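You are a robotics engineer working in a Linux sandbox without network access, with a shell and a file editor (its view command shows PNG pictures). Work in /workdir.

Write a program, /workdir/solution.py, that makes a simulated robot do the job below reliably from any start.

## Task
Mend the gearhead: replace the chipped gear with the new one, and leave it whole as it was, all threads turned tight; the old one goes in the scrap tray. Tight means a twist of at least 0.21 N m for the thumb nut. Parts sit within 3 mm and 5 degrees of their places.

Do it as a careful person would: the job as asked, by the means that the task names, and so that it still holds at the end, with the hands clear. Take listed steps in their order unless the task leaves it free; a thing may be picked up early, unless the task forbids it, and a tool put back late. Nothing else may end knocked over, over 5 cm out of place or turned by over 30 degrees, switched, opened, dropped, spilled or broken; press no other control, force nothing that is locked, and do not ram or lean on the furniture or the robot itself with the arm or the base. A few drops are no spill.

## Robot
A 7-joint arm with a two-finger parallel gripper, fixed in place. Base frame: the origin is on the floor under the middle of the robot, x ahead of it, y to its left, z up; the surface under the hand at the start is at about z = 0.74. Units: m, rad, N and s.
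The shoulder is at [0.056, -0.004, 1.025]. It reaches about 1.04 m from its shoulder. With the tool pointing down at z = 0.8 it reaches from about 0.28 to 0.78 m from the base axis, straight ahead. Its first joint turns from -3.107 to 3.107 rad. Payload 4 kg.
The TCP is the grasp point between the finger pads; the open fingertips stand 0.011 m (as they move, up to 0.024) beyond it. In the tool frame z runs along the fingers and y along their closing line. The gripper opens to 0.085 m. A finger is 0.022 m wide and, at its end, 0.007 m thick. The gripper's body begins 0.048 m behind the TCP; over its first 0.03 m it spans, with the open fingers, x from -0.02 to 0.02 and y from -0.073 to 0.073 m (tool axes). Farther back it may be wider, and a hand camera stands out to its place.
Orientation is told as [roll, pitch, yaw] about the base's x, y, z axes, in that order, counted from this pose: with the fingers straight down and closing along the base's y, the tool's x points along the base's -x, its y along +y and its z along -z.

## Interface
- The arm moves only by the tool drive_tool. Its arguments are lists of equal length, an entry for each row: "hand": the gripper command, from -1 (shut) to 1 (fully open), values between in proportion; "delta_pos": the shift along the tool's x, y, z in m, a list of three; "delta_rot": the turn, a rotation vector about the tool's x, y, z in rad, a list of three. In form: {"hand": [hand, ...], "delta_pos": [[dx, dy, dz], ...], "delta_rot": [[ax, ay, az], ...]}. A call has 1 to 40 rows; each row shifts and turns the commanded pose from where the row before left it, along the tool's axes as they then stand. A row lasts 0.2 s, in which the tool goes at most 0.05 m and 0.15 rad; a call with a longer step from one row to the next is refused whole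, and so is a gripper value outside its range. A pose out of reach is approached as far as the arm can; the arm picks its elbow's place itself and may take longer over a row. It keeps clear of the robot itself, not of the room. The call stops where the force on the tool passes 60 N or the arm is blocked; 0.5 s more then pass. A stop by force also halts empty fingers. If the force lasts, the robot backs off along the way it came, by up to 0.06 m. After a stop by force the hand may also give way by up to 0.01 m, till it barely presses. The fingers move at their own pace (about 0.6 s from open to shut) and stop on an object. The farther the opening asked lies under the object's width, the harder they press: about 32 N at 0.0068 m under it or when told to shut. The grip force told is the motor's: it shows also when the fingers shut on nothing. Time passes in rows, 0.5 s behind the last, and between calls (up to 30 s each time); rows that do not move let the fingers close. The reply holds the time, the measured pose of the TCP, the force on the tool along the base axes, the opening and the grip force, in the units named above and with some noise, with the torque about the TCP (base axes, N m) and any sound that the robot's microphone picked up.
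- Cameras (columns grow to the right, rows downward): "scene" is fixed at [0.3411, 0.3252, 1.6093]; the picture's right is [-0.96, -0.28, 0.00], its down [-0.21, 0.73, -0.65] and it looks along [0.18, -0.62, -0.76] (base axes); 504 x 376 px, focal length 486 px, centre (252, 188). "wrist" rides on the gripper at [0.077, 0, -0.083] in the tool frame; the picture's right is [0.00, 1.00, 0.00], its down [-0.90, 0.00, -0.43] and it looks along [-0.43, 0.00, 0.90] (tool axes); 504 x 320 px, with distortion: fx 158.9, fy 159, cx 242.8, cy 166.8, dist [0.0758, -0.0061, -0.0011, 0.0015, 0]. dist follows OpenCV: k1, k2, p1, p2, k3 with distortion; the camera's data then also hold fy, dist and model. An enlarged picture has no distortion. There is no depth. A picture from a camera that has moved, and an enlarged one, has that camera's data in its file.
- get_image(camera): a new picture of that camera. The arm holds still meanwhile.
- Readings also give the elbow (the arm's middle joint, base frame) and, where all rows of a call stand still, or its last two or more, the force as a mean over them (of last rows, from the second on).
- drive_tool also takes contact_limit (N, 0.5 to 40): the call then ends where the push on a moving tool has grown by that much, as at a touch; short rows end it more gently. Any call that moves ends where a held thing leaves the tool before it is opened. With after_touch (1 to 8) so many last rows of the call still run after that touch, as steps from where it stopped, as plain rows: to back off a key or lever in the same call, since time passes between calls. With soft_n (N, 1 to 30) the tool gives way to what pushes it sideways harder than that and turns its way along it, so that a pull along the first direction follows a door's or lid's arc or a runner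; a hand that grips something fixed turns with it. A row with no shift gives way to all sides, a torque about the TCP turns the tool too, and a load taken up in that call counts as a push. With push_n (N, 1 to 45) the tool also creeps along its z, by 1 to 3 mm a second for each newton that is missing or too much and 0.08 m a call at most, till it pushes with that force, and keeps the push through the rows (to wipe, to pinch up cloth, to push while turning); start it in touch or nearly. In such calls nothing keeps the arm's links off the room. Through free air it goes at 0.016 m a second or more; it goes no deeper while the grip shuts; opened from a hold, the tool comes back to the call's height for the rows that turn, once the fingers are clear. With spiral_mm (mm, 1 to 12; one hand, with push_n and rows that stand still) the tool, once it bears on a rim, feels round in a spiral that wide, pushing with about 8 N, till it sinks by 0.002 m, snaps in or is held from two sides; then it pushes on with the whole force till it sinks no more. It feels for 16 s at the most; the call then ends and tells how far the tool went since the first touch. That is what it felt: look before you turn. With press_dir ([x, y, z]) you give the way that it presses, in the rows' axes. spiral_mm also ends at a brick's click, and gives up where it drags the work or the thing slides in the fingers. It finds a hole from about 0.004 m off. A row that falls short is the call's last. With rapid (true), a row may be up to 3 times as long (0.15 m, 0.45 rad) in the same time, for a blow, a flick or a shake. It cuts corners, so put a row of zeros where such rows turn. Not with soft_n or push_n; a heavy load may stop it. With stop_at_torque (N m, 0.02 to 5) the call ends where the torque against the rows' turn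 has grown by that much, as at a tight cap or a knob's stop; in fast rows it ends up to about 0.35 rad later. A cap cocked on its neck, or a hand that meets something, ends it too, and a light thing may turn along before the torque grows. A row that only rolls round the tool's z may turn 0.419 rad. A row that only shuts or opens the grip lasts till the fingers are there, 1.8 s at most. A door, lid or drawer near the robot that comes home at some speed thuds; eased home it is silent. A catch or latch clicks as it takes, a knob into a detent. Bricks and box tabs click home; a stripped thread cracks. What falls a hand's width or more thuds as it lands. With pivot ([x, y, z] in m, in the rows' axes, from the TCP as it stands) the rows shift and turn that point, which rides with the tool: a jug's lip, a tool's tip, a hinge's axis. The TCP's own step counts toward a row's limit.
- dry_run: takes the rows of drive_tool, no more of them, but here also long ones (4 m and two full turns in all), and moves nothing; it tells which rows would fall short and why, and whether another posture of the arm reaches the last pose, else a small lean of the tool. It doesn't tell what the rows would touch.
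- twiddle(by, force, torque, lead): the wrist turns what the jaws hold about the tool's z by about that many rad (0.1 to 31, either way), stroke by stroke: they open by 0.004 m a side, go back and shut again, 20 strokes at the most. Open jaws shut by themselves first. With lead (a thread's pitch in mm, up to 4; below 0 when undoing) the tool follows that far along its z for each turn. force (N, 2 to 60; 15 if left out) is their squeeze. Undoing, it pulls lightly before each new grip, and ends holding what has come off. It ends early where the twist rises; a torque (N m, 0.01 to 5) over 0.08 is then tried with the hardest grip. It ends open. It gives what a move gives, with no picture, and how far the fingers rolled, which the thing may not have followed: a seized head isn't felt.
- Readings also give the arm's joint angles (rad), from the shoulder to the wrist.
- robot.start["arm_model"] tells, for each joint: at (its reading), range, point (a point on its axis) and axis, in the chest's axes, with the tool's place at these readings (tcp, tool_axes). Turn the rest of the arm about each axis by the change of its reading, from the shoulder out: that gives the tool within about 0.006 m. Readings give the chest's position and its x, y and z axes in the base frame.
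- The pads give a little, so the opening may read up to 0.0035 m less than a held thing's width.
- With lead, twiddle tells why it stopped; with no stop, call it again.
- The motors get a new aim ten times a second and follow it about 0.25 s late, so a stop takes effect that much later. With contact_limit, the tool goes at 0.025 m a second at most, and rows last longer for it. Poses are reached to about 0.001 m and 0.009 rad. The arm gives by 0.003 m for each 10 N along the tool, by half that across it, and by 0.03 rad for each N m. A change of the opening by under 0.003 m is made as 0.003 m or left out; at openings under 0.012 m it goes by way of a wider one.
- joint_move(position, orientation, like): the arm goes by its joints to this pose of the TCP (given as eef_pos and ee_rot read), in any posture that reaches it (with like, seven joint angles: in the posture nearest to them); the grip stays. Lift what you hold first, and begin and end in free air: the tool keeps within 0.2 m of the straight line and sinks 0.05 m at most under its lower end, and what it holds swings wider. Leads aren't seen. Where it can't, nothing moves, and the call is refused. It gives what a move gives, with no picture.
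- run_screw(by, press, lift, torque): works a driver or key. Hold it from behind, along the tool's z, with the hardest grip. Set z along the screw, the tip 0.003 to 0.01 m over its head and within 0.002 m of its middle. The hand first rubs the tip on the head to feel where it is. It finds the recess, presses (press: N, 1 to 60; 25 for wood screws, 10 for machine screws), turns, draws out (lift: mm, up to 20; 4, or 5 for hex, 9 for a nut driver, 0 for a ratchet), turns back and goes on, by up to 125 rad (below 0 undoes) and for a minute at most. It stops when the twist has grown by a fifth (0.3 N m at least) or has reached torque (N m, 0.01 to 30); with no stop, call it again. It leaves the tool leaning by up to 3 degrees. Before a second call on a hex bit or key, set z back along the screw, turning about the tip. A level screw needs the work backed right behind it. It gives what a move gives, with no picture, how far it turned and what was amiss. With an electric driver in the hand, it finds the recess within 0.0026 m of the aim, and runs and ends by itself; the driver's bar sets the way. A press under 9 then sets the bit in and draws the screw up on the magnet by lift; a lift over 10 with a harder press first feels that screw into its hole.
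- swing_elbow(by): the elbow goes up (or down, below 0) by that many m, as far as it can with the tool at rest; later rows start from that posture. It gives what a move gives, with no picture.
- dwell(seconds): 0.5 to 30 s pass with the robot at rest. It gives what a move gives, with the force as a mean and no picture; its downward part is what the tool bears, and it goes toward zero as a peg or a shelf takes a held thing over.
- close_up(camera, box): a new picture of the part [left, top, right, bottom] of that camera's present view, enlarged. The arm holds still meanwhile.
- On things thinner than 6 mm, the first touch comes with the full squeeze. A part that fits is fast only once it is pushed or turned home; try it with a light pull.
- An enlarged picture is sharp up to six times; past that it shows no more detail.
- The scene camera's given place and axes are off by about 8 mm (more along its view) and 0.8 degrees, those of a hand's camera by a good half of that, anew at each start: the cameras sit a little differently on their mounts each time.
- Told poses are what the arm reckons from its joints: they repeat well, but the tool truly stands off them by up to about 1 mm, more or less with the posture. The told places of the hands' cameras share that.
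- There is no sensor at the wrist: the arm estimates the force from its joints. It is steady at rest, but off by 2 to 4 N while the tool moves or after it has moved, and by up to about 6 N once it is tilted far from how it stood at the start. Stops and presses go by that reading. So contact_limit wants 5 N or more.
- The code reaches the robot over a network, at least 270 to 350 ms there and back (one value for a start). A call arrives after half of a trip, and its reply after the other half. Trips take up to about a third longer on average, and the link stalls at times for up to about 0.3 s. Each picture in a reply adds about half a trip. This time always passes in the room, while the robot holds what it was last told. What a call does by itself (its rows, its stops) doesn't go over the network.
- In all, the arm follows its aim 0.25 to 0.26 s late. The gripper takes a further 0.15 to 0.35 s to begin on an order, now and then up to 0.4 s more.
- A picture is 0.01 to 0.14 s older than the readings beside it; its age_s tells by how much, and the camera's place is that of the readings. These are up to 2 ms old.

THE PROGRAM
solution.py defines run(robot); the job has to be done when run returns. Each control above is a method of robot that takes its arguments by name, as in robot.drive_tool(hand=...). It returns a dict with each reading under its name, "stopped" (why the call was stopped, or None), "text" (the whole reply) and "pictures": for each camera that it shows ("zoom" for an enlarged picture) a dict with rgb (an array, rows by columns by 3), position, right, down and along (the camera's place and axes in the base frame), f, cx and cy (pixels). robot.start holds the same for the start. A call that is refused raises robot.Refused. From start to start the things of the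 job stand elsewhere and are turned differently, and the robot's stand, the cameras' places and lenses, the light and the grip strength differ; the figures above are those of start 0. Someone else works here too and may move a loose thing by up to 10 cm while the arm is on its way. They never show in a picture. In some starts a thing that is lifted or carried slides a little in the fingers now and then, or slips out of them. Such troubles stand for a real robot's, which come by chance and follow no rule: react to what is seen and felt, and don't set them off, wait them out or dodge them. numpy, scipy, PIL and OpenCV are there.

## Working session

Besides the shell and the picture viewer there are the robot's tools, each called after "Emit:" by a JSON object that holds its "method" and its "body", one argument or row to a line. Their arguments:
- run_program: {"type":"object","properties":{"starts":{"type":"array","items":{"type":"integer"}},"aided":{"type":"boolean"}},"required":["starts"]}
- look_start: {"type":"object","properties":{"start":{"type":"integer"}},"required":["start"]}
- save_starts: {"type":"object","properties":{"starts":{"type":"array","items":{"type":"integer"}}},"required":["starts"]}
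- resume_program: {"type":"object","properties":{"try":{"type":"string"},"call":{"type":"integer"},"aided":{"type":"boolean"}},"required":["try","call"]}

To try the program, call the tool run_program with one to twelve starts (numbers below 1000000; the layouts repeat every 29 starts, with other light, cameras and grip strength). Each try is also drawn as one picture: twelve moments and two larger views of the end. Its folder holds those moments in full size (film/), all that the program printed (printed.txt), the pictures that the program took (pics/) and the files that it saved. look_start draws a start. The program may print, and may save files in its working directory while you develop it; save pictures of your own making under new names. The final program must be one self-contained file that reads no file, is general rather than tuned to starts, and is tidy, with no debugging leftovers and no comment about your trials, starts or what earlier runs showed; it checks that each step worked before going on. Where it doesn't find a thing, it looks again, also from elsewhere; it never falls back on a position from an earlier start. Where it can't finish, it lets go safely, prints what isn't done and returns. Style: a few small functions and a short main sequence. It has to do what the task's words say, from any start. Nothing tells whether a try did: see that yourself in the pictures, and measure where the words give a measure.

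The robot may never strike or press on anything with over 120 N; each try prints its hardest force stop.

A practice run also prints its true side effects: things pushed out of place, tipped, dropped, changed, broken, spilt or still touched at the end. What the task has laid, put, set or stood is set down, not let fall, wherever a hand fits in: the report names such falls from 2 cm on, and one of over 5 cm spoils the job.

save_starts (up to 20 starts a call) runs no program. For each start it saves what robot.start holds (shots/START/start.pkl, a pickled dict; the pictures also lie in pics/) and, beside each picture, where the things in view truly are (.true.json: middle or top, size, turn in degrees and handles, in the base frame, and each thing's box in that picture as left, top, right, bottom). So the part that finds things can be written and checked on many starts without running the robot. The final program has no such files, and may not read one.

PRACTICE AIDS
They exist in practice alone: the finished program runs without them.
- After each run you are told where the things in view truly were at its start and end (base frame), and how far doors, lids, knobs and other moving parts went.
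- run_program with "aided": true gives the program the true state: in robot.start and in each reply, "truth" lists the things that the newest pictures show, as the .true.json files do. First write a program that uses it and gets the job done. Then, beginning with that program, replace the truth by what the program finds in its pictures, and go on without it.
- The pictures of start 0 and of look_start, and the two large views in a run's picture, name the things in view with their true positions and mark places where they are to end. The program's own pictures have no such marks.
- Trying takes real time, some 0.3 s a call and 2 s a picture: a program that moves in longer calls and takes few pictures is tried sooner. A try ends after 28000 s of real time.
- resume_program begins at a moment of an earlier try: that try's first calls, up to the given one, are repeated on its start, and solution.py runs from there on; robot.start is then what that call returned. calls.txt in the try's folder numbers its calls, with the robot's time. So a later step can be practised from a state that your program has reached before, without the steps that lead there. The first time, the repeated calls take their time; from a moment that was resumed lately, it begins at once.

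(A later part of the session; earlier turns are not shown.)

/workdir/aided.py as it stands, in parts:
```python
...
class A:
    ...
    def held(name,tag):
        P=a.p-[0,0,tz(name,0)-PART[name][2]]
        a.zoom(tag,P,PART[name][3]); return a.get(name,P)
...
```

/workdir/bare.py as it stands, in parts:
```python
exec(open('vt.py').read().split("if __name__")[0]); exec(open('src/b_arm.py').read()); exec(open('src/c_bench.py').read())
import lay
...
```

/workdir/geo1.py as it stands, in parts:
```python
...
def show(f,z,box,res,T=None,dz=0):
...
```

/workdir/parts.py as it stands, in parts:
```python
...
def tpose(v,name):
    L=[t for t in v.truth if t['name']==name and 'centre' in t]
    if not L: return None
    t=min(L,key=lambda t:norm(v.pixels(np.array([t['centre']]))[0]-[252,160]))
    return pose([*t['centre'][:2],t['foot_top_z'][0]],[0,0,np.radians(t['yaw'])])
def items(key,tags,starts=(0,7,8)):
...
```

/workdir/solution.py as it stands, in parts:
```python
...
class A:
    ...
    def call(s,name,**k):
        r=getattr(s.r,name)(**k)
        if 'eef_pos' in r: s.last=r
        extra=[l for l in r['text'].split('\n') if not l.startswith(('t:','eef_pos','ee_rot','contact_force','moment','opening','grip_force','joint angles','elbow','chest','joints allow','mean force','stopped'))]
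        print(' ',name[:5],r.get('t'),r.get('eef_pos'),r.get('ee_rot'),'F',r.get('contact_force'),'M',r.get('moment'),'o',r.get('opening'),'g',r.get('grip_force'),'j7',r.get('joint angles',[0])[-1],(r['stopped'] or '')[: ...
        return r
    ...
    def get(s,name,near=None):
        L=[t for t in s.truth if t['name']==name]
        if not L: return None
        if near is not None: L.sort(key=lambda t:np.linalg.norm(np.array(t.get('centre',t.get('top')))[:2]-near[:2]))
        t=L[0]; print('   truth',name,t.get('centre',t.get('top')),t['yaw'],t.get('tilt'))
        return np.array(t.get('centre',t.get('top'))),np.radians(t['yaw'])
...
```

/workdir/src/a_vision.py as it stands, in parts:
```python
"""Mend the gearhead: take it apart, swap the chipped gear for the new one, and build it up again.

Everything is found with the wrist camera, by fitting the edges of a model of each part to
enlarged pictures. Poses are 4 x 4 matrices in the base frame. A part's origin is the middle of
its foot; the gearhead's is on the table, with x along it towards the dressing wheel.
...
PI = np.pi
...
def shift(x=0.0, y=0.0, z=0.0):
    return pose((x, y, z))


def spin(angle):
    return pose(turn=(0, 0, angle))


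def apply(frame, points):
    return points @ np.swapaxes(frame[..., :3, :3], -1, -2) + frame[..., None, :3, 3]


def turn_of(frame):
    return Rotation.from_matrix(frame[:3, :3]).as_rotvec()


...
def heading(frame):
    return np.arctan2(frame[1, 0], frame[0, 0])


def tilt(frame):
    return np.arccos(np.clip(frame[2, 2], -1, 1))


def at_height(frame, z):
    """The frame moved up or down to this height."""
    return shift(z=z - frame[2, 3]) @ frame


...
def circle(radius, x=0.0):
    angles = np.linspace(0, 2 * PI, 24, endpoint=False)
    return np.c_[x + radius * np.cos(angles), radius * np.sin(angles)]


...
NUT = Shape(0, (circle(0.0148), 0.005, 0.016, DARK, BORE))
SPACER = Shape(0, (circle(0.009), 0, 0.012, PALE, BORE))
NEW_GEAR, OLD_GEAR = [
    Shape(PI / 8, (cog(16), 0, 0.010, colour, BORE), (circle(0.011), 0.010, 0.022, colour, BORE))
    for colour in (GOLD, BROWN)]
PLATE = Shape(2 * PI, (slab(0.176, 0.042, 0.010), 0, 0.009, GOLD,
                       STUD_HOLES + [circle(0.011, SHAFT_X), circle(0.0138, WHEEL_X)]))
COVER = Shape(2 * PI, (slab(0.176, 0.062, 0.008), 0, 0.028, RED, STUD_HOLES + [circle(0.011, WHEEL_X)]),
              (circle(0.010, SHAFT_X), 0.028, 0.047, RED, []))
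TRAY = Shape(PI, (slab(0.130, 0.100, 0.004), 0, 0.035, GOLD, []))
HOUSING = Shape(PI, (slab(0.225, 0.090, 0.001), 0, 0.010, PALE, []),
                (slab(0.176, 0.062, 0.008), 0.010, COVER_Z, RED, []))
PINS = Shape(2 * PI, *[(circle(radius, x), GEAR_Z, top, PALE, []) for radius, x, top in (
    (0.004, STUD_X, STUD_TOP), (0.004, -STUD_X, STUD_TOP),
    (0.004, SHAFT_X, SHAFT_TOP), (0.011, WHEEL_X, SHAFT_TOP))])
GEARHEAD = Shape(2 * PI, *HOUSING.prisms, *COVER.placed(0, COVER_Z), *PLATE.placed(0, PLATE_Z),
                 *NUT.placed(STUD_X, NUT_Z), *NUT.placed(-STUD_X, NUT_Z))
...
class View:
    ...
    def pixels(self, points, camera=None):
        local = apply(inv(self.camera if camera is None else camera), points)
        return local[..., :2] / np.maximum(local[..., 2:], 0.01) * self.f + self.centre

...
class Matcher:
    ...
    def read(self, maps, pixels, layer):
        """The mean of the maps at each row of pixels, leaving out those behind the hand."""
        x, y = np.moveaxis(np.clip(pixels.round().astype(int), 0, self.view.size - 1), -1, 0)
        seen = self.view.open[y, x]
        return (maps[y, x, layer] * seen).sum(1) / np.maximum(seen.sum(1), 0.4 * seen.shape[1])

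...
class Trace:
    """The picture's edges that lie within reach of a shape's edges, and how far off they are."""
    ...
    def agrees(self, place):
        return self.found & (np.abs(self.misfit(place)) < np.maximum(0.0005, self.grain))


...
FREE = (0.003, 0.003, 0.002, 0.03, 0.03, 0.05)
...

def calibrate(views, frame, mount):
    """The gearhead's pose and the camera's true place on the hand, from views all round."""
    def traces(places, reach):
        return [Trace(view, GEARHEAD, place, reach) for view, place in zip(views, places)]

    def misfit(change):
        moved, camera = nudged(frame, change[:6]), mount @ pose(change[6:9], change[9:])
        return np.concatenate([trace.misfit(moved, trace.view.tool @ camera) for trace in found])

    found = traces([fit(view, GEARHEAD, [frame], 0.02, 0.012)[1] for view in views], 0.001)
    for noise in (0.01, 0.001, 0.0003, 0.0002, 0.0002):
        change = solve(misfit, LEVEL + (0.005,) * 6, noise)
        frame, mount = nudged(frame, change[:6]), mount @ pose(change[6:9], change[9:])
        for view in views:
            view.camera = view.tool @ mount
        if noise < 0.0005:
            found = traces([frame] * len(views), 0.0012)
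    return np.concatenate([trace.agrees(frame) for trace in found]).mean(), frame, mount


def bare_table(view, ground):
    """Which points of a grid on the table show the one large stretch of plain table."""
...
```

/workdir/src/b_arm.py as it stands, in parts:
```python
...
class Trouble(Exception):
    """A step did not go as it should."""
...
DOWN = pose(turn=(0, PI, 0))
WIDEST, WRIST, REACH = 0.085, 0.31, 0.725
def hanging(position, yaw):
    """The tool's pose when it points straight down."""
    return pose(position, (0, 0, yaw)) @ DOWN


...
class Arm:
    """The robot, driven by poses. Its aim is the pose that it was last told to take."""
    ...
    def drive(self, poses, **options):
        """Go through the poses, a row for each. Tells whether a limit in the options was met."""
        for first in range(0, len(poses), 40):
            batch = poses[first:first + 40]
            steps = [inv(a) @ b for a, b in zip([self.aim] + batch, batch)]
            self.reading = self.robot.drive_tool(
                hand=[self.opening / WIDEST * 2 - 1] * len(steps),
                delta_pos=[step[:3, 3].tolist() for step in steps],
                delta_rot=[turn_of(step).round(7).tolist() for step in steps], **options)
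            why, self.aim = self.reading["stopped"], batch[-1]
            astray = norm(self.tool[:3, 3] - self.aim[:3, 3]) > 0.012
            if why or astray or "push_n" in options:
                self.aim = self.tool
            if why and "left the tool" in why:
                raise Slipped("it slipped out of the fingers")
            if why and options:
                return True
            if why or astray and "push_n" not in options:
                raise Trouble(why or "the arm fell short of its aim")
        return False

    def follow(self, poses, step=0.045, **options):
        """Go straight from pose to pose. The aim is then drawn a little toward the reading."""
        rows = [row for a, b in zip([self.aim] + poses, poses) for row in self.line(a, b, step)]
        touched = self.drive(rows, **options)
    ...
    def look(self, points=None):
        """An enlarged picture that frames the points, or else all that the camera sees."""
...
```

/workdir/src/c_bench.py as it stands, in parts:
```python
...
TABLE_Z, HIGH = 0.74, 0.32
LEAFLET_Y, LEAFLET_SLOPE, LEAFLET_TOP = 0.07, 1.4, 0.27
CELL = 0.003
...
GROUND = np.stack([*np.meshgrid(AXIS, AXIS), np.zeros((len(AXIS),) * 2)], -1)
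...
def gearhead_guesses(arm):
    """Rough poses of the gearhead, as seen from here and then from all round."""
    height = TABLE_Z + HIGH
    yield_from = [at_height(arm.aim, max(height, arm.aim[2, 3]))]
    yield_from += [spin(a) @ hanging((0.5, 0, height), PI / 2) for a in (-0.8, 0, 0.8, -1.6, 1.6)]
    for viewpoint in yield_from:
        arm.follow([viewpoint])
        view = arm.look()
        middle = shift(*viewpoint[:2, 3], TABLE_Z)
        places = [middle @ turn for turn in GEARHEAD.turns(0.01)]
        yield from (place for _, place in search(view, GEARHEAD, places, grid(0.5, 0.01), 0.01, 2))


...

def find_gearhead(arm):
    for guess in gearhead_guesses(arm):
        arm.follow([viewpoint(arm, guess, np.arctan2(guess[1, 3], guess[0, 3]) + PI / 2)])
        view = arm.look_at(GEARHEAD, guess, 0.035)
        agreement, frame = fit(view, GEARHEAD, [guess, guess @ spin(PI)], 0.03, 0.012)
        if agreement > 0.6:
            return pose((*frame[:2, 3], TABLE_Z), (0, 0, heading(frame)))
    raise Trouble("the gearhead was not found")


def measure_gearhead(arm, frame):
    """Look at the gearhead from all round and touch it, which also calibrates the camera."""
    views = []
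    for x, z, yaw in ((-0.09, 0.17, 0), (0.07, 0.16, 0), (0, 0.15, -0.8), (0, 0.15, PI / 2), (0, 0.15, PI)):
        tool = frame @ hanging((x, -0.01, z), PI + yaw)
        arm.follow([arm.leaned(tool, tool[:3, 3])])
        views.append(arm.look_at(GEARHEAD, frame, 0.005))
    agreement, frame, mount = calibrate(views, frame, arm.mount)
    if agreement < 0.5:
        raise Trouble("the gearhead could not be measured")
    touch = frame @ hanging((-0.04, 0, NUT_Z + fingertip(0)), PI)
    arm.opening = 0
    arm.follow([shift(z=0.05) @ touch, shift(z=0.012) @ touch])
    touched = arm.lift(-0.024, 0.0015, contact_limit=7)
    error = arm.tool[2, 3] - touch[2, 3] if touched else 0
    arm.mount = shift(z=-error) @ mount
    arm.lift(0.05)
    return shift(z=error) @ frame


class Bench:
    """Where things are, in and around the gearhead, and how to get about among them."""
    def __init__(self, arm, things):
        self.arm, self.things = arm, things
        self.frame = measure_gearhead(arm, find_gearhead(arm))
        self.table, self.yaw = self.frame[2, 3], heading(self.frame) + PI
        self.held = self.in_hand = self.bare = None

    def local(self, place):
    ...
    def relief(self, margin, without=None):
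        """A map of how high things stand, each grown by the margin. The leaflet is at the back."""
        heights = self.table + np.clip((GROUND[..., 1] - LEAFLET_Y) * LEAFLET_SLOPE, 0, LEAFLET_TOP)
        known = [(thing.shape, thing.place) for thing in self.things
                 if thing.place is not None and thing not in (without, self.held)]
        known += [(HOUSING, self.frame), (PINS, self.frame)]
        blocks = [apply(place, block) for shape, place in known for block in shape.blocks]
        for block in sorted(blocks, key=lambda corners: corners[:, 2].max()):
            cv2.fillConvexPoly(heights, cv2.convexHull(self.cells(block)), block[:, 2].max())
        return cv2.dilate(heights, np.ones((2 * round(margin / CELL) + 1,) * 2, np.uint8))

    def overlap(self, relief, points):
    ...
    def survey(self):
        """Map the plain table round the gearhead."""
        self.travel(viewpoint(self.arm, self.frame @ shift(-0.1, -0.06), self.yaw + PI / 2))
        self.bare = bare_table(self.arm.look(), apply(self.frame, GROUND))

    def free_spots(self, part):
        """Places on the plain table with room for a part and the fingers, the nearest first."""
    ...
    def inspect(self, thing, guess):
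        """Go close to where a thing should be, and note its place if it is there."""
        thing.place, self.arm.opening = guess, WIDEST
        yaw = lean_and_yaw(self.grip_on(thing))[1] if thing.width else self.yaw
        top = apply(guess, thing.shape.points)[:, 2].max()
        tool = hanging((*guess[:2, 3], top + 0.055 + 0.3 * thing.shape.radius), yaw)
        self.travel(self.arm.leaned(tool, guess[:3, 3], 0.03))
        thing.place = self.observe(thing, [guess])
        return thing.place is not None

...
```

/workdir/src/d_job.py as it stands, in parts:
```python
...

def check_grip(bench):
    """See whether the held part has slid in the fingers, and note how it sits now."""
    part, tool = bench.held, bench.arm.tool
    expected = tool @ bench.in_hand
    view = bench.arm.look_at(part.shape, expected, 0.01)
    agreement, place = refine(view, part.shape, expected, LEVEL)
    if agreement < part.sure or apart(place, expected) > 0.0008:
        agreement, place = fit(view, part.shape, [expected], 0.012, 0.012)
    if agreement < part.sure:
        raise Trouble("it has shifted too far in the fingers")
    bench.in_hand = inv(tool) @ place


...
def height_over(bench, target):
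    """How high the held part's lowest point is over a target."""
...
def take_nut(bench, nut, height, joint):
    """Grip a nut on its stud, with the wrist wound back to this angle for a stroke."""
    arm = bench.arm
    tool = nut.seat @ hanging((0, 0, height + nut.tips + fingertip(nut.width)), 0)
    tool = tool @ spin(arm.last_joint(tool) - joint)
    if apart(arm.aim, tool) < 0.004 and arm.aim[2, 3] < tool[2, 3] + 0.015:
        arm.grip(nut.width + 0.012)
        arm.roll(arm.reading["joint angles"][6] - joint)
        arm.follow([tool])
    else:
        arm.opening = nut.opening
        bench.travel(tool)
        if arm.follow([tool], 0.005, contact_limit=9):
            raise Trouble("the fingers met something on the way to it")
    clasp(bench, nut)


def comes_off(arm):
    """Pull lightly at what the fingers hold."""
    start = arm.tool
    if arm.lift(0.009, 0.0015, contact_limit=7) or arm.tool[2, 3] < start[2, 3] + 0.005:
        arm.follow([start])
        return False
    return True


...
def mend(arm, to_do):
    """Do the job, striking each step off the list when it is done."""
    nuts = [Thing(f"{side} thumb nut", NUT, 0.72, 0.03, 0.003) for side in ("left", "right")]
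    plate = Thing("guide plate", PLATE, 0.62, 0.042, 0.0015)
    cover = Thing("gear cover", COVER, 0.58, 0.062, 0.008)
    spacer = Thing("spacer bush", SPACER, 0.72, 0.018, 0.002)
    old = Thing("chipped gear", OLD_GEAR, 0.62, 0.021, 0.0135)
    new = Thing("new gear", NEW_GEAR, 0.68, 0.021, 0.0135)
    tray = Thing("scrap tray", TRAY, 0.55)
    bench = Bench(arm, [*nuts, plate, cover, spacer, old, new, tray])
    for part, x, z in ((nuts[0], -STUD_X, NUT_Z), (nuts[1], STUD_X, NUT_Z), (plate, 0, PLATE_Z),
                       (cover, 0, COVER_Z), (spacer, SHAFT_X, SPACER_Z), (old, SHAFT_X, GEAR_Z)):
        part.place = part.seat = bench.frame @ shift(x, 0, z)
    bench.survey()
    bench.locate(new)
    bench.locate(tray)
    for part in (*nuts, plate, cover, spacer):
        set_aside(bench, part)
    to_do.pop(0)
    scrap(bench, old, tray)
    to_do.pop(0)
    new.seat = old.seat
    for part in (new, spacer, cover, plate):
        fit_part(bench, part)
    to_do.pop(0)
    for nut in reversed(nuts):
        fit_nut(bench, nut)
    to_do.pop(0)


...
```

```bash
cd /workdir; python3 - <<'E'
import re
p='src/c_bench.py'; s=open(p).read()
s=s.replace('''    height = TABLE_Z + HIGH
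    yield_from = [at_height(arm.aim, max(height, arm.aim[2, 3]))]
    yield_from += [spin(a) @ hanging((0.5, 0, height), PI / 2) for a in (-0.8, 0, 0.8, -1.6, 1.6)]
    for viewpoint in yield_from:
        arm.follow([viewpoint])
        view = arm.look()
        middle = shift(*viewpoint[:2, 3], TABLE_Z)
''','''    height = TABLE_Z + HIGH
    tools = [at_height(arm.aim, max(height, arm.aim[2, 3]))]
    tools += [spin(a) @ hanging((0.5, 0, height), PI / 2) for a in (-0.8, 0, 0.8, -1.6, 1.6)]
    for tool in tools:
        arm.follow([tool])
        view = arm.look()
        middle = shift(*tool[:2, 3], TABLE_Z)
''')
s=s.replace('''        """A map of how high things stand, each grown by the margin. The leaflet is at the back."""
        heights = self.table + np.clip((GROUND[..., 1] - LEAFLET_Y) * LEAFLET_SLOPE, 0, LEAFLET_TOP)
        known = [(thing.shape, thing.place) for thing in self.things
                 if thing.place is not None and thing not in (without, self.held)]
        known += [(HOUSING, self.frame), (PINS, self.frame)]
''','''        """A map of how high things stand, each grown by the margin.

        What is behind the gearhead, and neither plain table nor a known thing, is taken for the leaflet.
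        """
        leaflet = np.clip((GROUND[..., 1] - LEAFLET_Y) * LEAFLET_SLOPE, 0, LEAFLET_TOP)
        heights = self.table + leaflet * ~self.clear
        known = [(thing.shape, thing.place) for thing in self.things
                 if thing.place is not None and thing not in (without, self.held)]
        known += [(HOUSING, self.frame), (PINS, self.frame)]
''')
s=s.replace('''        self.held = self.in_hand = self.bare = None
''','''        self.held = self.in_hand = None
        self.bare = self.clear = np.zeros(GROUND.shape[:2], bool)
''')
s=s.replace('''        self.bare = bare_table(self.arm.look(), apply(self.frame, GROUND))
''','''        self.bare = bare_table(self.arm.look(), apply(self.frame, GROUND))
        self.clear = self.bare | (np.abs(GROUND[..., 0]) > LEAFLET_X)
''')
s=s.replace('LEAFLET_Y, LEAFLET_SLOPE, LEAFLET_TOP = 0.07, 1.4, 0.27','LEAFLET_X, LEAFLET_Y, LEAFLET_SLOPE, LEAFLET_TOP = 0.38, 0.07, 1.4, 0.27')
s=s.replace('''        thing.place, self.arm.opening = guess, WIDEST
''','''        thing.place, self.arm.opening = guess, WIDEST
        self.clear = self.clear | (norm(GROUND - self.local(guess), axis=-1) < thing.shape.radius + 0.02)
''')
open(p,'w').write(s)
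E
cat > src/z_dev.py <<'E'


# ---------------------------------------------------------------- dev logging
import pickle, time, traceback, sys
_LOG = open("log.txt", "w", buffering=1)
_S = dict(n=0, truth=[], pic=None, reading=None, t=0, bench=None, npic=0)
np.set_printoptions(precision=4, suppress=True, linewidth=200)


def L(*a):
    print(*a, file=_LOG)


def P(place):
    if place is None:
        return "None"
    return "[%.4f %.4f %.4f] yaw %.1f tilt %.1f" % (*place[:3, 3], np.degrees(heading(place)), np.degrees(tilt(place)))


class Proxy:
    def __init__(self, robot):
        self._r, self.start, self.Refused = robot, robot.start, robot.Refused
        _S["reading"] = robot.start

    def __getattr__(self, name):
        def call(**k):
            try:
                r = getattr(self._r, name)(**k)
            except self._r.Refused as e:
                L("  REFUSED", name, e)
                raise
            _S["n"] += 1
            if "eef_pos" in r:
                _S["reading"] = r
                opts = {a: b for a, b in k.items() if a not in ("hand", "delta_pos", "delta_rot")}
                extra = [l for l in r["text"].split("\n") if not l.startswith(("t:", "eef_pos", "ee_rot", "contact_force", "moment", "opening", "grip_force", "joint angles", "elbow", "chest", "joints allow", "mean force", "stopped"))]
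                L("  #%d" % _S["n"], name[:5], len(k.get("hand", [])), "t", r["t"], r["eef_pos"], r["ee_rot"], "F", r["contact_force"], "o", r["opening"], "g", r["grip_force"], "j7", r["joint angles"][-1], opts or "", (r["stopped"] or "")[:120], extra or "")
            if r.get("pictures"):
                _S["truth"], _S["npic"] = r.get("truth") or [], _S["n"]
                _S["pic"] = pic = list(r["pictures"].values())[0]
                b = _S["bench"]
                pickle.dump(dict(pic=pic, last={a: v for a, v in _S["reading"].items() if a != "pictures"}, truth=_S["truth"],
                                 mount=_S["arm"].mount, told=_S["arm"].told_mount, frame=b and b.frame), open("p%04d.pkl" % _S["n"], "wb"))
                L("  #%d" % _S["n"], name, k.get("box"))
            return r
        return call


def overlay(view, shape, place, txt):
    im = _S["pic"]["rgb"].copy()
    t = Trace(view, shape, place, 0.0008)
    for p, o in zip(view.pixels(apply(place, t.points)), t.agrees(place)):
        cv2.circle(im, tuple((np.clip(p, -999, 999) * 16).astype(int).tolist()), 16, (0, 255, 0) if o else (255, 0, 255), -1, 16, 4)
    cv2.putText(im, "%d %s" % (_S["npic"], txt), (3, 16), 0, 0.55, (0, 0, 255), 2)
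    cv2.imwrite("o%04d.png" % _S["npic"], im[..., ::-1])


_NAMES = {id(NUT): "thumb nut", id(SPACER): "spacer bush", id(NEW_GEAR): "new gear", id(OLD_GEAR): "chipped gear", id(PLATE): "guide plate", id(COVER): "gear cover", id(TRAY): "scrap tray", id(GEARHEAD): "gear cover"}


def truth_of(shape, place):
    ts = [t for t in _S["truth"] if t["name"] == _NAMES[id(shape)]]
    if not ts:
        return ""
    t = min(ts, key=lambda t: norm(np.array(t.get("centre", t.get("top")))[:2] - place[:2, 3]))
    c = np.array(t.get("centre", t.get("top")))
    return "| truth %s foot %s yaw %s tilt %s err %s" % (c[:2], t.get("foot_top_z", [0])[0], t["yaw"], t.get("tilt"), ((place[:2, 3] - c[:2]) * 1000).round(1))


_fit = fit


def fit(view, shape, guesses, span, depth, give=FREE):
    t = time.process_time()
    q, place = _fit(view, shape, guesses, span, depth, give)
    L("   FIT", _NAMES[id(shape)], "%.2f" % q, P(place), truth_of(shape, place), "cpu %.1f" % (time.process_time() - t))
    overlay(view, shape, place, "%s %.2f" % (_NAMES[id(shape)], q))
    return q, place


def traced(owner, name, show=None):
    f = owner[name] if isinstance(owner, dict) else getattr(owner, name)

    def g(*a, **k):
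        L(">", name, *[x.name for x in a if isinstance(x, Thing)], "t", _S["reading"]["t"], "call", _S["n"])
        try:
            r = f(*a, **k)
        except Trouble as e:
            L("<", name, "TROUBLE", e)
            raise
        if show:
            L("<", name, show(r, *a))
        return r
    if isinstance(owner, dict):
        owner[name] = g
    else:
        setattr(owner, name, g)


def _held(r, bench, *a):
    place = bench.arm.tool @ bench.in_hand
    return "in hand " + P(DOWN @ bench.in_hand) + " at " + P(place) + " " + truth_of(bench.held.shape, place)


for _n in "take_nut set_down insert unscrew screw_down let_go set_aside scrap fit_part fit_nut work_in release note_seat".split():
    if _n in globals():
        traced(globals(), _n)
traced(globals(), "pick", _held)
traced(globals(), "check_grip", _held)
traced(globals(), "carry", lambda r, *a: P(r))
traced(globals(), "lower", lambda r, b, t: "%s over %.4f" % (r, height_over(b, t)))
traced(globals(), "comes_off", lambda r, *a: r)
traced(globals(), "find_gearhead", lambda r, *a: P(r) + truth_of(GEARHEAD, r))
traced(globals(), "calibrate", lambda r, *a: "%.2f %s %s mount %s %s" % (r[0], P(r[1]), truth_of(GEARHEAD, r[1]), (inv(a[2]) @ r[2])[:3, 3] * 1000, turn_of(inv(a[2]) @ r[2]) * 1000))
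traced(globals(), "measure_gearhead", lambda r, *a: P(r))
traced(Bench, "observe", lambda r, b, t, *a: P(r) + (truth_of(t.shape, r) if r is not None else ""))
traced(Bench, "locate")
traced(Bench, "guesses", lambda r, *a: [P(p) for p in r])


def _surveyed(r, b):
    im = np.dstack([b.bare * 120, b.clear * 120, np.clip((b.relief(0) - b.table) * 2500, 0, 255)]).astype(np.uint8)
    cv2.imwrite("s%04d.png" % _S["n"], im[::-1])
    return b.bare.sum()


traced(Bench, "survey", _surveyed)
_init, _ainit = Bench.__init__, Arm.__init__


def _binit(self, *a):
    _init(self, *a)
    _S["bench"] = self


def _arminit(self, *a):
    _S["arm"] = self
    _ainit(self, *a)


Bench.__init__, Arm.__init__ = _binit, _arminit
_run = run


def run(robot):
    try:
        _run(Proxy(robot))
    except Exception:
        L(traceback.format_exc())
        print(traceback.format_exc()[-1200:])
    print("t", _S["reading"]["t"], "calls", _S["n"], "cpu %.0f" % time.process_time())
E
cat > build.sh <<'E'
#!/bin/bash
# build.sh [extra files]
cd /workdir
cat src/a_vision.py src/b_arm.py src/c_bench.py src/d_job.py "$@" > solution.py
python3 -c "import ast;ast.parse(open('solution.py').read())" && wc -l solution.py
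E
chmod +x build.sh
cat > src/x_stage1.py <<'E'


def set_aside(bench, part):
    for t in bench.things[-2:]:
        print(t.name, P(t.place))
    raise Trouble("stage 1 done")
E
./build.sh src/z_dev.py src/x_stage1.py
```

```text
1283 solution.py
```

Emit:
{"method": "run_program", "body": {
  "starts": [0,2,5,12],
  "aided": true
}}

```text
start 0: the program ran to its end; ended at 123 s after 76 calls; force stops 0; side effects: none; picture: runs/009_start0/film.png
truly, at the start (base frame, m): dressing wheel middle [0.53, -0.215, 0.778], turned -80.0 degrees; new gear middle [0.409, -0.471, 0.751], turned 71.0 degrees; gear cover middle [0.53, -0.18, 0.798], turned -90.0 degrees; guide plate middle [0.53, -0.18, 0.806], turned -90.0 degrees; thumb nut middle [0.53, -0.104, 0.819], turned -90.0 degrees; thumb nut middle [0.53, -0.256, 0.819], turned -90.0 degrees; scrap tray top [0.661, -0.479, 0.744], turned -66.0 degrees
truly, at the end (base frame, m): dressing wheel middle [0.53, -0.215, 0.778], turned -80.0 degrees; new gear middle [0.409, -0.471, 0.751], turned 71.0 degrees; gear cover middle [0.53, -0.18, 0.798], turned -90.0 degrees; guide plate middle [0.53, -0.18, 0.806], turned -90.0 degrees; thumb nut middle [0.53, -0.104, 0.819], turned -90.0 degrees; thumb nut middle [0.53, -0.256, 0.819], turned -90.0 degrees; scrap tray top [0.661, -0.479, 0.744], turned -66.0 degrees; scrap tray middle [0.661, -0.479, 0.757], turned -66.0 degrees; leaflet middle [0.79, -0.102, 0.873], turned -105.0 degrees
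new gear [0.4094 -0.4713 0.7395] yaw 3.8 tilt 0.0
scrap tray [0.6617 -0.4801 0.7395] yaw -65.8 tilt 0.0
Stopped: stage 1 done. Not done: take the gearhead apart; put the chipped gear in the scrap tray; build the gearhead up with the new gear; tighten the thumb nuts.
t 122.6 calls 76 cpu 17

start 2: the program ran to its end; ended at 64 s after 34 calls; force stops 0; side effects: none; picture: runs/009_start2/film.png
truly, at the start (base frame, m): dressing wheel middle [0.48, -0.115, 0.778], turned -80.0 degrees; new gear middle [0.488, -0.279, 0.751], turned -16.0 degrees; gear cover middle [0.48, -0.08, 0.798], turned -90.0 degrees; guide plate middle [0.48, -0.08, 0.806], turned -90.0 degrees; thumb nut middle [0.48, -0.004, 0.819], turned -90.0 degrees; thumb nut middle [0.48, -0.156, 0.819], turned -90.0 degrees; scrap tray top [0.331, -0.138, 0.744], turned -143.0 degrees; scrap tray middle [0.331, -0.138, 0.757], turned -143.0 degrees; leaflet middle [0.765, -0.192, 0.873], turned -81.0 degrees
truly, at the end (base frame, m): dressing wheel middle [0.48, -0.115, 0.778], turned -80.0 degrees; new gear middle [0.488, -0.279, 0.751], turned -16.0 degrees; gear cover middle [0.48, -0.08, 0.798], turned -90.0 degrees; guide plate middle [0.48, -0.08, 0.806], turned -90.0 degrees; thumb nut middle [0.48, -0.004, 0.819], turned -90.0 degrees; thumb nut middle [0.48, -0.156, 0.819], turned -90.0 degrees; scrap tray top [0.331, -0.138, 0.744], turned -143.0 degrees; scrap tray middle [0.331, -0.138, 0.757], turned -143.0 degrees; leaflet middle [0.765, -0.192, 0.873], turned -81.0 degrees
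new gear [0.4870 -0.2781 0.7389] yaw 6.4 tilt 0.0
scrap tray [0.3300 -0.1383 0.7389] yaw -142.8 tilt 0.0
Stopped: stage 1 done. Not done: take the gearhead apart; put the chipped gear in the scrap tray; build the gearhead up with the new gear; tighten the thumb nuts.
t 64.3 calls 34 cpu 11

start 5: the program ran to its end; ended at 106 s after 67 calls; force stops 0; side effects: none; picture: runs/009_start5/film.png
truly, at the start (base frame, m): dressing wheel middle [0.329, -0.562, 0.778], turned -125.0 degrees; new gear middle [0.091, -0.669, 0.751], turned 35.0 degrees; gear cover middle [0.354, -0.537, 0.798], turned -135.0 degrees; guide plate middle [0.354, -0.537, 0.806], turned -135.0 degrees; thumb nut middle [0.407, -0.484, 0.819], turned -135.0 degrees; thumb nut middle [0.3, -0.591, 0.819], turned -135.0 degrees; scrap tray top [0.138, -0.817, 0.744], turned -112.0 degrees
truly, at the end (base frame, m): dressing wheel middle [0.329, -0.562, 0.778], turned -125.0 degrees; new gear middle [0.091, -0.669, 0.751], turned 35.0 degrees; gear cover middle [0.354, -0.537, 0.798], turned -135.0 degrees; guide plate middle [0.354, -0.537, 0.806], turned -135.0 degrees; thumb nut middle [0.407, -0.484, 0.819], turned -135.0 degrees; thumb nut middle [0.3, -0.591, 0.819], turned -135.0 degrees; scrap tray top [0.138, -0.817, 0.744], turned -112.0 degrees; scrap tray middle [0.138, -0.817, 0.757], turned -112.0 degrees; leaflet middle [0.541, -0.712, 0.873], turned -142.0 degrees
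new gear [0.0918 -0.6680 0.7392] yaw -10.5 tilt 0.0
scrap tray [0.1407 -0.8184 0.7344] yaw 67.9 tilt 2.1
Stopped: stage 1 done. Not done: take the gearhead apart; put the chipped gear in the scrap tray; build the gearhead up with the new gear; tighten the thumb nuts.
t 105.8 calls 67 cpu 16

start 12: the program ran to its end; ended at 60 s after 30 calls; force stops 0; side effects: none; picture: runs/009_start12/film.png
truly, at the start (base frame, m): dressing wheel middle [0.329, -0.633, 0.778], turned -125.0 degrees; new gear middle [0.239, -0.575, 0.751], turned -152.0 degrees; gear cover middle [0.354, -0.608, 0.798], turned -135.0 degrees; guide plate middle [0.354, -0.608, 0.806], turned -135.0 degrees; thumb nut middle [0.407, -0.554, 0.819], turned -135.0 degrees; thumb nut middle [0.3, -0.662, 0.819], turned -135.0 degrees; scrap tray top [0.21, -0.825, 0.744], turned 8.0 degrees
truly, at the end (base frame, m): new gear middle [0.239, -0.575, 0.751], turned -152.0 degrees; gear cover middle [0.354, -0.608, 0.798], turned -135.0 degrees; guide plate middle [0.354, -0.608, 0.806], turned -135.0 degrees; thumb nut middle [0.407, -0.554, 0.819], turned -135.0 degrees; thumb nut middle [0.3, -0.662, 0.819], turned -135.0 degrees; scrap tray top [0.21, -0.825, 0.744], turned 8.0 degrees; scrap tray middle [0.21, -0.825, 0.757], turned 8.0 degrees; leaflet middle [0.58, -0.652, 0.873], turned -138.0 degrees
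new gear [0.2403 -0.5748 0.7398] yaw 5.8 tilt 0.0
scrap tray [0.2106 -0.8246 0.7398] yaw -172.2 tilt 0.0
Stopped: stage 1 done. Not done: take the gearhead apart; put the chipped gear in the scrap tray; build the gearhead up with the new gear; tighten the thumb nuts.
t 59.3 calls 30 cpu 9
```

```bash
cd /workdir; cut -c1-230 runs/009_start0/log.txt | head -190
```

```text
> find_gearhead t 0.0 call 0
  #1 drive 1 t 0.9 [0.3104, -0.2979, 1.0606] [0.0, 0.0, 0.0] F [0.0, 0.1, -0.1] o 0.0853 g 0.0 j7 -2.262   
  #2 close_up [0, 0, 504, 320]
  #3 drive 10 t 8.0 [0.531, -0.1879, 1.059] [0.007, 0.0, 1.23] F [0.8, -0.9, -1.4] o 0.0853 g 0.0 j7 -1.635   
  #4 close_up [115, 36, 356, 189]
   FIT gear cover 0.88 [0.5354 -0.1821 0.7382] yaw -90.5 tilt 0.7 | truth [ 0.53 -0.18] foot 0.774 yaw -90.0 tilt 0 err [ 5.4 -2.1] cpu 1.0
< find_gearhead [0.5354 -0.1821 0.7400] yaw -90.5 tilt 0.0| truth [ 0.53 -0.18] foot 0.774 yaw -90.0 tilt 0 err [ 5.4 -2.1]
> measure_gearhead t 8.0 call 4
  #5 drive 4 t 11.3 [0.5262, -0.0916, 0.9103] [0.0, -0.003, 1.566] F [0.7, 0.4, -1.1] o 0.0853 g 0.0 j7 -1.574   
  #6 close_up [100, 0, 366, 169]
  #7 drive 4 t 13.4 [0.5253, -0.2525, 0.8999] [0.0, -0.004, 1.564] F [1.9, 2.1, -1.2] o 0.0853 g 0.0 j7 -1.265   
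  #8 close_up [114, 113, 359, 268]
  #9 drive 7 t 16.2 [0.5248, -0.1819, 0.89] [-0.003, -0.002, 0.761] F [0.4, -0.3, -0.1] o 0.0853 g 0.1 j7 -2.089   
  #10 close_up [94, 58, 366, 231]
  #11 drive 19 t 21.4 [0.5256, -0.1823, 0.8905] [0.005, 0.004, 3.137] F [1.1, 1.7, 0.1] o 0.0853 g 0.1 j7 -0.075   
  #12 close_up [144, 81, 341, 206]
  #13 drive 13 t 25.3 [0.5258, -0.1823, 0.8902] [-0.002, -0.003, -1.581] F [0.8, -0.5, -0.2] o 0.0853 g 0.0 j7 1.276   
  #14 close_up [99, 46, 404, 239]
> calibrate t 25.3 call 14
   FIT gear cover 0.75 [0.5336 -0.1822 0.7389] yaw -90.6 tilt 0.6 | truth [ 0.53 -0.18] foot 0.774 yaw -90.0 tilt 0 err [ 3.6 -2.2] cpu 0.4
   FIT gear cover 0.79 [0.5360 -0.1805 0.7390] yaw -90.5 tilt 0.7 | truth [ 0.53 -0.18] foot 0.774 yaw -90.0 tilt 0 err [ 6.  -0.5] cpu 0.4
   FIT gear cover 0.81 [0.5333 -0.1851 0.7388] yaw -90.6 tilt 0.4 | truth [ 0.53 -0.18] foot 0.774 yaw -90.0 tilt 0 err [ 3.3 -5.1] cpu 0.4
   FIT gear cover 0.80 [0.5298 -0.1759 0.7386] yaw -90.4 tilt 0.6 | truth [ 0.53 -0.18] foot 0.774 yaw -90.0 tilt 0 err [-0.2  4.1] cpu 0.3
   FIT gear cover 0.83 [0.5248 -0.1804 0.7390] yaw -90.5 tilt 0.4 | truth [ 0.53 -0.18] foot 0.774 yaw -90.0 tilt 0 err [-5.2 -0.4] cpu 0.3
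< calibrate 0.82 [0.5299 -0.1812 0.7400] yaw -89.9 tilt 0.0 | truth [ 0.53 -0.18] foot 0.774 yaw -90.0 tilt 0 err [-0.1 -1.2] mount [ 4.7976  2.3658 -1.0558] [ 7.6827  3.1898 -9.9859]
  #15 drive 26 t 33.9 [0.5298, -0.1412, 0.8478] [0.0, 0.002, 1.567] F [0.8, 1.5, -0.1] o 0.0 g 25.9 j7 -1.494   
  #16 drive 17 t 37.5 [0.5297, -0.141, 0.8347] [0.0, 0.0, 1.569] F [-0.1, 2.4, -0.7] o 0.0 g 26.3 j7 -1.513 {'contact_limit': 7} stopped in row 14: the force on the tool changed by as much as was asked; the commanded pose now lies
  #17 drive 2 t 38.7 [0.5296, -0.1412, 0.8846] [-0.002, 0.002, 1.567] F [0.8, 1.6, -0.6] o 0.0 g 26.2 j7 -1.482   
< measure_gearhead [0.5299 -0.1812 0.7395] yaw -89.9 tilt 0.0
> survey t 38.7 call 17
  #18 drive 13 t 42.1 [0.4699, -0.0816, 1.0601] [0.002, 0.004, -3.138] F [2.8, -0.4, -1.0] o 0.0 g 25.9 j7 -0.068   
  #19 close_up [0, 0, 504, 320]
< survey 40125
> locate new gear t 42.1 call 19
  #20 drive 16 t 46.7 [0.4309, -0.3822, 1.0605] [0.002, -0.004, 1.576] F [2.2, 1.0, -0.9] o 0.0 g 25.6 j7 -0.897   
> guesses new gear t 46.7 call 20
  #21 close_up [137, 45, 347, 179]
< guesses ['[0.4091 -0.4743 0.7395] yaw 0.0 tilt 0.0', '[0.4211 -0.4653 0.7395] yaw 0.0 tilt 0.0', '[0.3971 -0.4683 0.7395] yaw 0.0 tilt 0.0']
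> observe new gear t 46.7 call 21
  #22 close_up [211, 54, 295, 107]
   FIT new gear 0.99 [0.4102 -0.4728 0.7420] yaw 3.7 tilt 0.5 | truth [ 0.409 -0.471] foot 0.74 yaw 71.0 tilt 0 err [ 1.2 -1.8] cpu 0.6
< observe [0.4101 -0.4730 0.7395] yaw 3.7 tilt 0.0| truth [ 0.409 -0.471] foot 0.74 yaw 71.0 tilt 0 err [ 1.1 -2. ]
  #23 drive 7 t 50.8 [0.4109, -0.474, 0.8236] [-0.002, 0.0, 1.633] F [1.5, 0.7, 0.3] o 0.0853 g 0.1 j7 -0.775   
> observe new gear t 50.8 call 23
  #24 close_up [196, 136, 288, 195]
   FIT new gear 0.99 [0.4095 -0.4721 0.7410] yaw 3.8 tilt 0.7 | truth [ 0.409 -0.471] foot 0.74 yaw 71.0 tilt 0 err [ 0.5 -1.1] cpu 0.3
< observe [0.4094 -0.4713 0.7395] yaw 3.8 tilt 0.0| truth [ 0.409 -0.471] foot 0.74 yaw 71.0 tilt 0 err [ 0.4 -0.3]
> locate scrap tray t 50.8 call 24
  #25 drive 7 t 54.0 [0.4308, -0.3809, 1.0601] [-0.004, 0.005, 1.572] F [0.4, -1.4, 0.1] o 0.0853 g 0.1 j7 -0.904   
> guesses scrap tray t 54.0 call 25
  #26 close_up [138, 47, 347, 179]
< guesses []
  #27 drive 1 t 55.8 [0.4308, -0.381, 1.0599] [-0.002, 0.005, 1.572] F [0.4, -1.2, 0.0] o 0.0853 g 0.1 j7 -0.904   
> guesses scrap tray t 55.8 call 27
  #28 close_up [138, 47, 346, 179]
< guesses []
  #29 drive 4 t 58.3 [0.3826, -0.5072, 1.0597] [0.0, -0.004, 1.574] F [0.9, 0.7, -0.3] o 0.0853 g 0.1 j7 -0.661   
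> guesses scrap tray t 58.3 call 29
  #30 close_up [92, 0, 334, 154]
< guesses []
  #31 drive 9 t 61.8 [0.4297, -0.1809, 1.0603] [0.0, 0.004, 1.574] F [0.1, 0.9, -0.8] o 0.0853 g 0.0 j7 -1.244   
> guesses scrap tray t 61.8 call 31
  #32 close_up [137, 46, 346, 179]
< guesses ['[0.5319 -0.1573 0.7395] yaw -55.3 tilt 0.0']
> observe scrap tray t 61.8 call 32
  #33 close_up [134, 94, 256, 172]
   FIT scrap tray 0.17 [0.5445 -0.1466 0.7471] yaw 125.5 tilt 2.4 | truth [ 0.661 -0.479] foot 0 yaw -66.0 tilt None err [-116.5  332.4] cpu 0.2
< observe None
  #34 drive 6 t 65.4 [0.5572, -0.3331, 1.0596] [0.002, 0.0, 1.574] F [0.4, 0.8, -1.3] o 0.0853 g 0.1 j7 -1.096   
> guesses scrap tray t 65.4 call 34
  #35 close_up [77, 7, 323, 163]
< guesses ['[0.6601 -0.4770 0.7395] yaw -68.3 tilt 0.0', '[0.6961 -0.5130 0.7395] yaw -38.0 tilt 0.0', '[0.7141 -0.2610 0.7395] yaw -12.0 tilt 0.0']
> observe scrap tray t 65.4 call 35
  #36 close_up [100, 0, 257, 100]
   FIT scrap tray 0.61 [0.6628 -0.4812 0.7367] yaw -65.9 tilt 2.5 | truth [ 0.661 -0.479] foot 0 yaw -66.0 tilt None err [ 1.8 -2.2] cpu 0.2
< observe [0.6625 -0.4809 0.7395] yaw -65.7 tilt 0.0| truth [ 0.661 -0.479] foot 0 yaw -66.0 tilt None err [ 1.5 -1.9]
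  #37 drive 7 t 69.6 [0.6461, -0.4688, 0.8513] [-0.14, 0.108, 1.567] F [1.3, 0.7, -1.0] o 0.0853 g 0.1 j7 -0.993   
> observe scrap tray t 69.6 call 37
  #38 close_up [109, 70, 357, 228]
   FIT scrap tray 0.35 [0.6631 -0.4776 0.7325] yaw -68.8 tilt 2.0 | truth [ 0.661 -0.479] foot 0 yaw -66.0 tilt None err [2.1 1.4] cpu 0.1
< observe None
> observe scrap tray t 69.6 call 38
  #39 close_up [64, 24, 345, 203]
   FIT scrap tray 0.17 [0.6823 -0.5003 0.7309] yaw 131.1 tilt 2.9 | truth [ 0.661 -0.479] foot 0 yaw -66.0 tilt None err [ 21.3 -21.3] cpu 0.2
< observe None
> observe scrap tray t 69.6 call 39
  #40 close_up [138, 237, 268, 320]
   FIT scrap tray 0.00 [0.7141 -0.2610 0.7395] yaw -12.0 tilt 0.0 | truth [ 0.661 -0.479] foot 0 yaw -66.0 tilt None err [ 53.1 218. ] cpu 0.1
< observe None
  #41 drive 11 t 74.7 [0.6287, -0.1804, 1.0602] [-0.002, 0.0, 1.569] F [-0.3, 1.2, -1.3] o 0.0853 g 0.0 j7 -1.379   
> guesses scrap tray t 74.7 call 41
  #42 close_up [137, 46, 345, 178]
< guesses ['[0.7619 -0.1150 0.7395] yaw -3.3 tilt 0.0', '[0.7619 -0.0670 0.7395] yaw -120.2 tilt 0.0', '[0.5099 -0.1510 0.7395] yaw -51.0 tilt 0.0']
> observe scrap tray t 74.7 call 42
  #43 close_up [143, 124, 227, 178]
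   FIT scrap tray 0.19 [0.7600 -0.1191 0.7389] yaw -3.4 tilt 1.2 | truth [ 0.661 -0.479] foot 0 yaw -66.0 tilt None err [ 99.  359.9] cpu 0.1
< observe None
> observe scrap tray t 74.7 call 43
  #44 close_up [138, 134, 242, 200]
   FIT scrap tray 0.36 [0.7528 -0.0759 0.7470] yaw -114.8 tilt 3.0 | truth [ 0.661 -0.479] foot 0 yaw -66.0 tilt None err [ 91.8 403.1] cpu 0.1
< observe None
> observe scrap tray t 74.7 call 44
  #45 close_up [231, 98, 351, 174]
   FIT scrap tray 0.14 [0.5091 -0.1431 0.7344] yaw -53.8 tilt 2.1 | truth [ 0.661 -0.479] foot 0 yaw -66.0 tilt None err [-151.9  335.9] cpu 0.2
< observe None
  #46 drive 8 t 80.7 [0.4795, -0.4283, 1.0608] [0.0, 0.0, 1.572] F [1.1, 2.1, -1.2] o 0.0853 g 0.1 j7 -0.89   
> guesses scrap tray t 80.7 call 46
  #47 close_up [20, 0, 242, 141]
< guesses ['[0.6604 -0.4790 0.7395] yaw -63.9 tilt 0.0', '[0.6124 -0.4790 0.7395] yaw -3.3 tilt 0.0']
> observe scrap tray t 80.7 call 47
  #48 close_up [76, 47, 226, 142]
   FIT scrap tray 0.67 [0.6663 -0.4817 0.7308] yaw -66.2 tilt 1.4 | truth [ 0.661 -0.479] foot 0 yaw -66.0 tilt None err [ 5.3 -2.7] cpu 0.2
< observe None
> observe scrap tray t 80.7 call 48
  #49 close_up [119, 63, 231, 134]
   FIT scrap tray 0.08 [0.6239 -0.4741 0.7485] yaw 8.1 tilt 3.7 | truth [ 0.661 -0.479] foot 0 yaw -66.0 tilt None err [-37.1   4.9] cpu 0.2
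< observe None
  #50 drive 12 t 87.0 [0.4294, 0.0176, 1.0599] [0.002, 0.0, 1.571] F [0.4, 0.7, 0.0] o 0.0853 g 0.0 j7 -1.737   
> guesses scrap tray t 87.0 call 50
  #51 close_up [137, 47, 345, 179]
< guesses []
  #52 drive 6 t 90.0 [0.6291, 0.0193, 1.0593] [0.002, 0.0, 1.572] F [-1.0, 0.2, 1.2] o 0.0853 g 0.1 j7 -1.791   
> guesses scrap tray t 90.0 call 52
  #53 close_up [136, 46, 345, 179]
< guesses ['[0.7616 -0.0350 0.7395] yaw -107.2 tilt 0.0', '[0.7616 -0.0830 0.7395] yaw -7.7 tilt 0.0']
> observe scrap tray t 90.0 call 53
  #54 close_up [105, 46, 254, 140]
   FIT scrap tray 0.50 [0.7552 -0.0460 0.7434] yaw 75.4 tilt 0.3 | truth [ 0.661 -0.479] foot 0 yaw -66.0 tilt None err [ 94.2 433. ] cpu 0.1
< observe None
> observe scrap tray t 90.0 call 54
  #55 close_up [98, 21, 241, 112]
   FIT scrap tray 0.40 [0.7642 -0.0856 0.7417] yaw -14.4 tilt 2.8 | truth [ 0.661 -0.479] foot 0 yaw -66.0 tilt None err [103.2 393.4] cpu 0.1
< observe None
  #56 drive 8 t 94.4 [0.4286, 0.2186, 1.0599] [0.0, 0.002, 1.571] F [0.6, 0.2, -1.6] o 0.0853 g 0.0 j7 -2.304   
> guesses scrap tray t 94.4 call 56
  #57 close_up [137, 47, 345, 179]
< guesses []
  #58 drive 5 t 97.0 [0.6145, 0.214, 1.0591] [0.005, 0.0, 1.573] F [1.7, 0.1, 1.2] o 0.0853 g 0.1 j7 -2.1   
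> guesses scrap tray t 97.0 call 58
  #59 close_up [129, 48, 337, 180]
< guesses []
  #60 drive 17 t 102.0 [0.43, -0.3819, 1.0595] [-0.005, 0.003, -3.138] F [0.8, 2.8, -0.2] o 0.0853 g 0.1 j7 0.445   
> guesses scrap tray t 102.0 call 60
  #61 close_up [137, 46, 347, 179]
< guesses []
  #62 drive 1 t 103.8 [0.4301, -0.3817, 1.0593] [-0.005, 0.003, -3.14] F [0.8, 3.1, -0.2] o 0.0853 g 0.0 j7 0.442   
> guesses scrap tray t 103.8 call 62
  #63 close_up [138, 47, 347, 179]
< guesses []
  #64 drive 4 t 106.5 [0.3825, -0.5069, 1.0591] [0.002, 0.0, -3.14] F [-0.1, 0.1, 0.1] o 0.0853 g 0.1 j7 0.74   
> guesses scrap tray t 106.5 call 64
  #65 close_up [163, 12, 403, 164]
< guesses []
  #66 drive 9 t 109.9 [0.4291, -0.1799, 1.0589] [0.007, -0.002, -3.14] F [0.7, 0.4, -1.9] o 0.0853 g 0.1 j7 0.087   
> guesses scrap tray t 109.9 call 66
  #67 close_up [135, 45, 346, 178]
< guesses ['[0.5499 -0.1273 0.7395] yaw -176.5 tilt 0.0', '[0.5379 -0.2233 0.7395] yaw -85.6 tilt 0.0', '[0.5619 -0.1813 0.7395] yaw -89.9 tilt 0.0']
> observe scrap tray t 109.9 call 67
  #68 close_up [125, 3, 290, 108]
   FIT scrap tray 0.30 [0.5487 -0.1282 0.7492] yaw -178.0 tilt 2.9 | truth [ 0.661 -0.479] foot 0 yaw -66.0 tilt None err [-112.3  350.8] cpu 0.1
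< observe None
> observe scrap tray t 109.9 call 68
  #69 close_up [198, 25, 329, 108]
   FIT scrap tray 0.46 [0.5361 -0.2230 0.7303] yaw 90.0 tilt 1.4 | truth [ 0.661 -0.479] foot 0 yaw -66.0 tilt None err [-124.9  256. ] cpu 0.2
< observe None
> observe scrap tray t 109.9 call 69
  #70 close_up [173, 6, 310, 94]
   FIT scrap tray 0.46 [0.5607 -0.1854 0.7478] yaw -89.9 tilt 0.9 | truth [ 0.661 -0.479] foot 0 yaw -66.0 tilt None err [-100.3  293.6] cpu 0.1
< observe None
  #71 drive 6 t 115.1 [0.5571, -0.3326, 1.0585] [0.002, -0.002, -3.14] F [-0.6, 0.8, -0.7] o 0.0853 g 0.1 j7 0.328   
> guesses scrap tray t 115.1 call 71
  #72 close_up [148, 0, 392, 155]
< guesses ['[0.6601 -0.4770 0.7395] yaw -68.3 tilt 0.0', '[0.7621 -0.2490 0.7395] yaw -107.2 tilt 0.0', '[0.7141 -0.2550 0.7395] yaw -16.3 tilt 0.0']
> observe scrap tray t 115.1 call 72
  #73 close_up [234, 16, 396, 118]
   FIT scrap tray 0.92 [0.6627 -0.4797 0.7398] yaw -66.0 tilt 3.6 | truth [ 0.661 -0.479] foot 0 yaw -66.0 tilt None err [ 1.7 -0.7] cpu 0.2
< observe [0.6628 -0.4797 0.7395] yaw -65.9 tilt 0.0| truth [ 0.661 -0.479] foot 0 yaw -66.0 tilt None err [ 1.8 -0.7]
  #74 drive 14 t 120.6 [0.6466, -0.4675, 0.8518] [-0.145, 0.11, 1.559] F [-0.2, 0.2, -0.6] o 0.0853 g 0.1 j7 -1.065   
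> observe scrap tray t 120.6 call 74
  #75 close_up [109, 70, 358, 228]
   FIT scrap tray 0.88 [0.6617 -0.4803 0.7402] yaw -65.9 tilt 0.6 | truth [ 0.661 -0.479] foot 0 yaw -66.0 tilt None err [ 0.7 -1.3] cpu 0.1
< observe [0.6617 -0.4801 0.7395] yaw -65.8 tilt 0.0| truth [ 0.661 -0.479] foot 0 yaw -66.0 tilt None err [ 0.7 -1.1]
  #76 drive 2 t 122.6 [0.6469, -0.4668, 0.94] [-0.147, 0.11, 1.562] F [1.8, 0.4, -2.1] o 0.0853 g 0.0 j7 -0.979   
```

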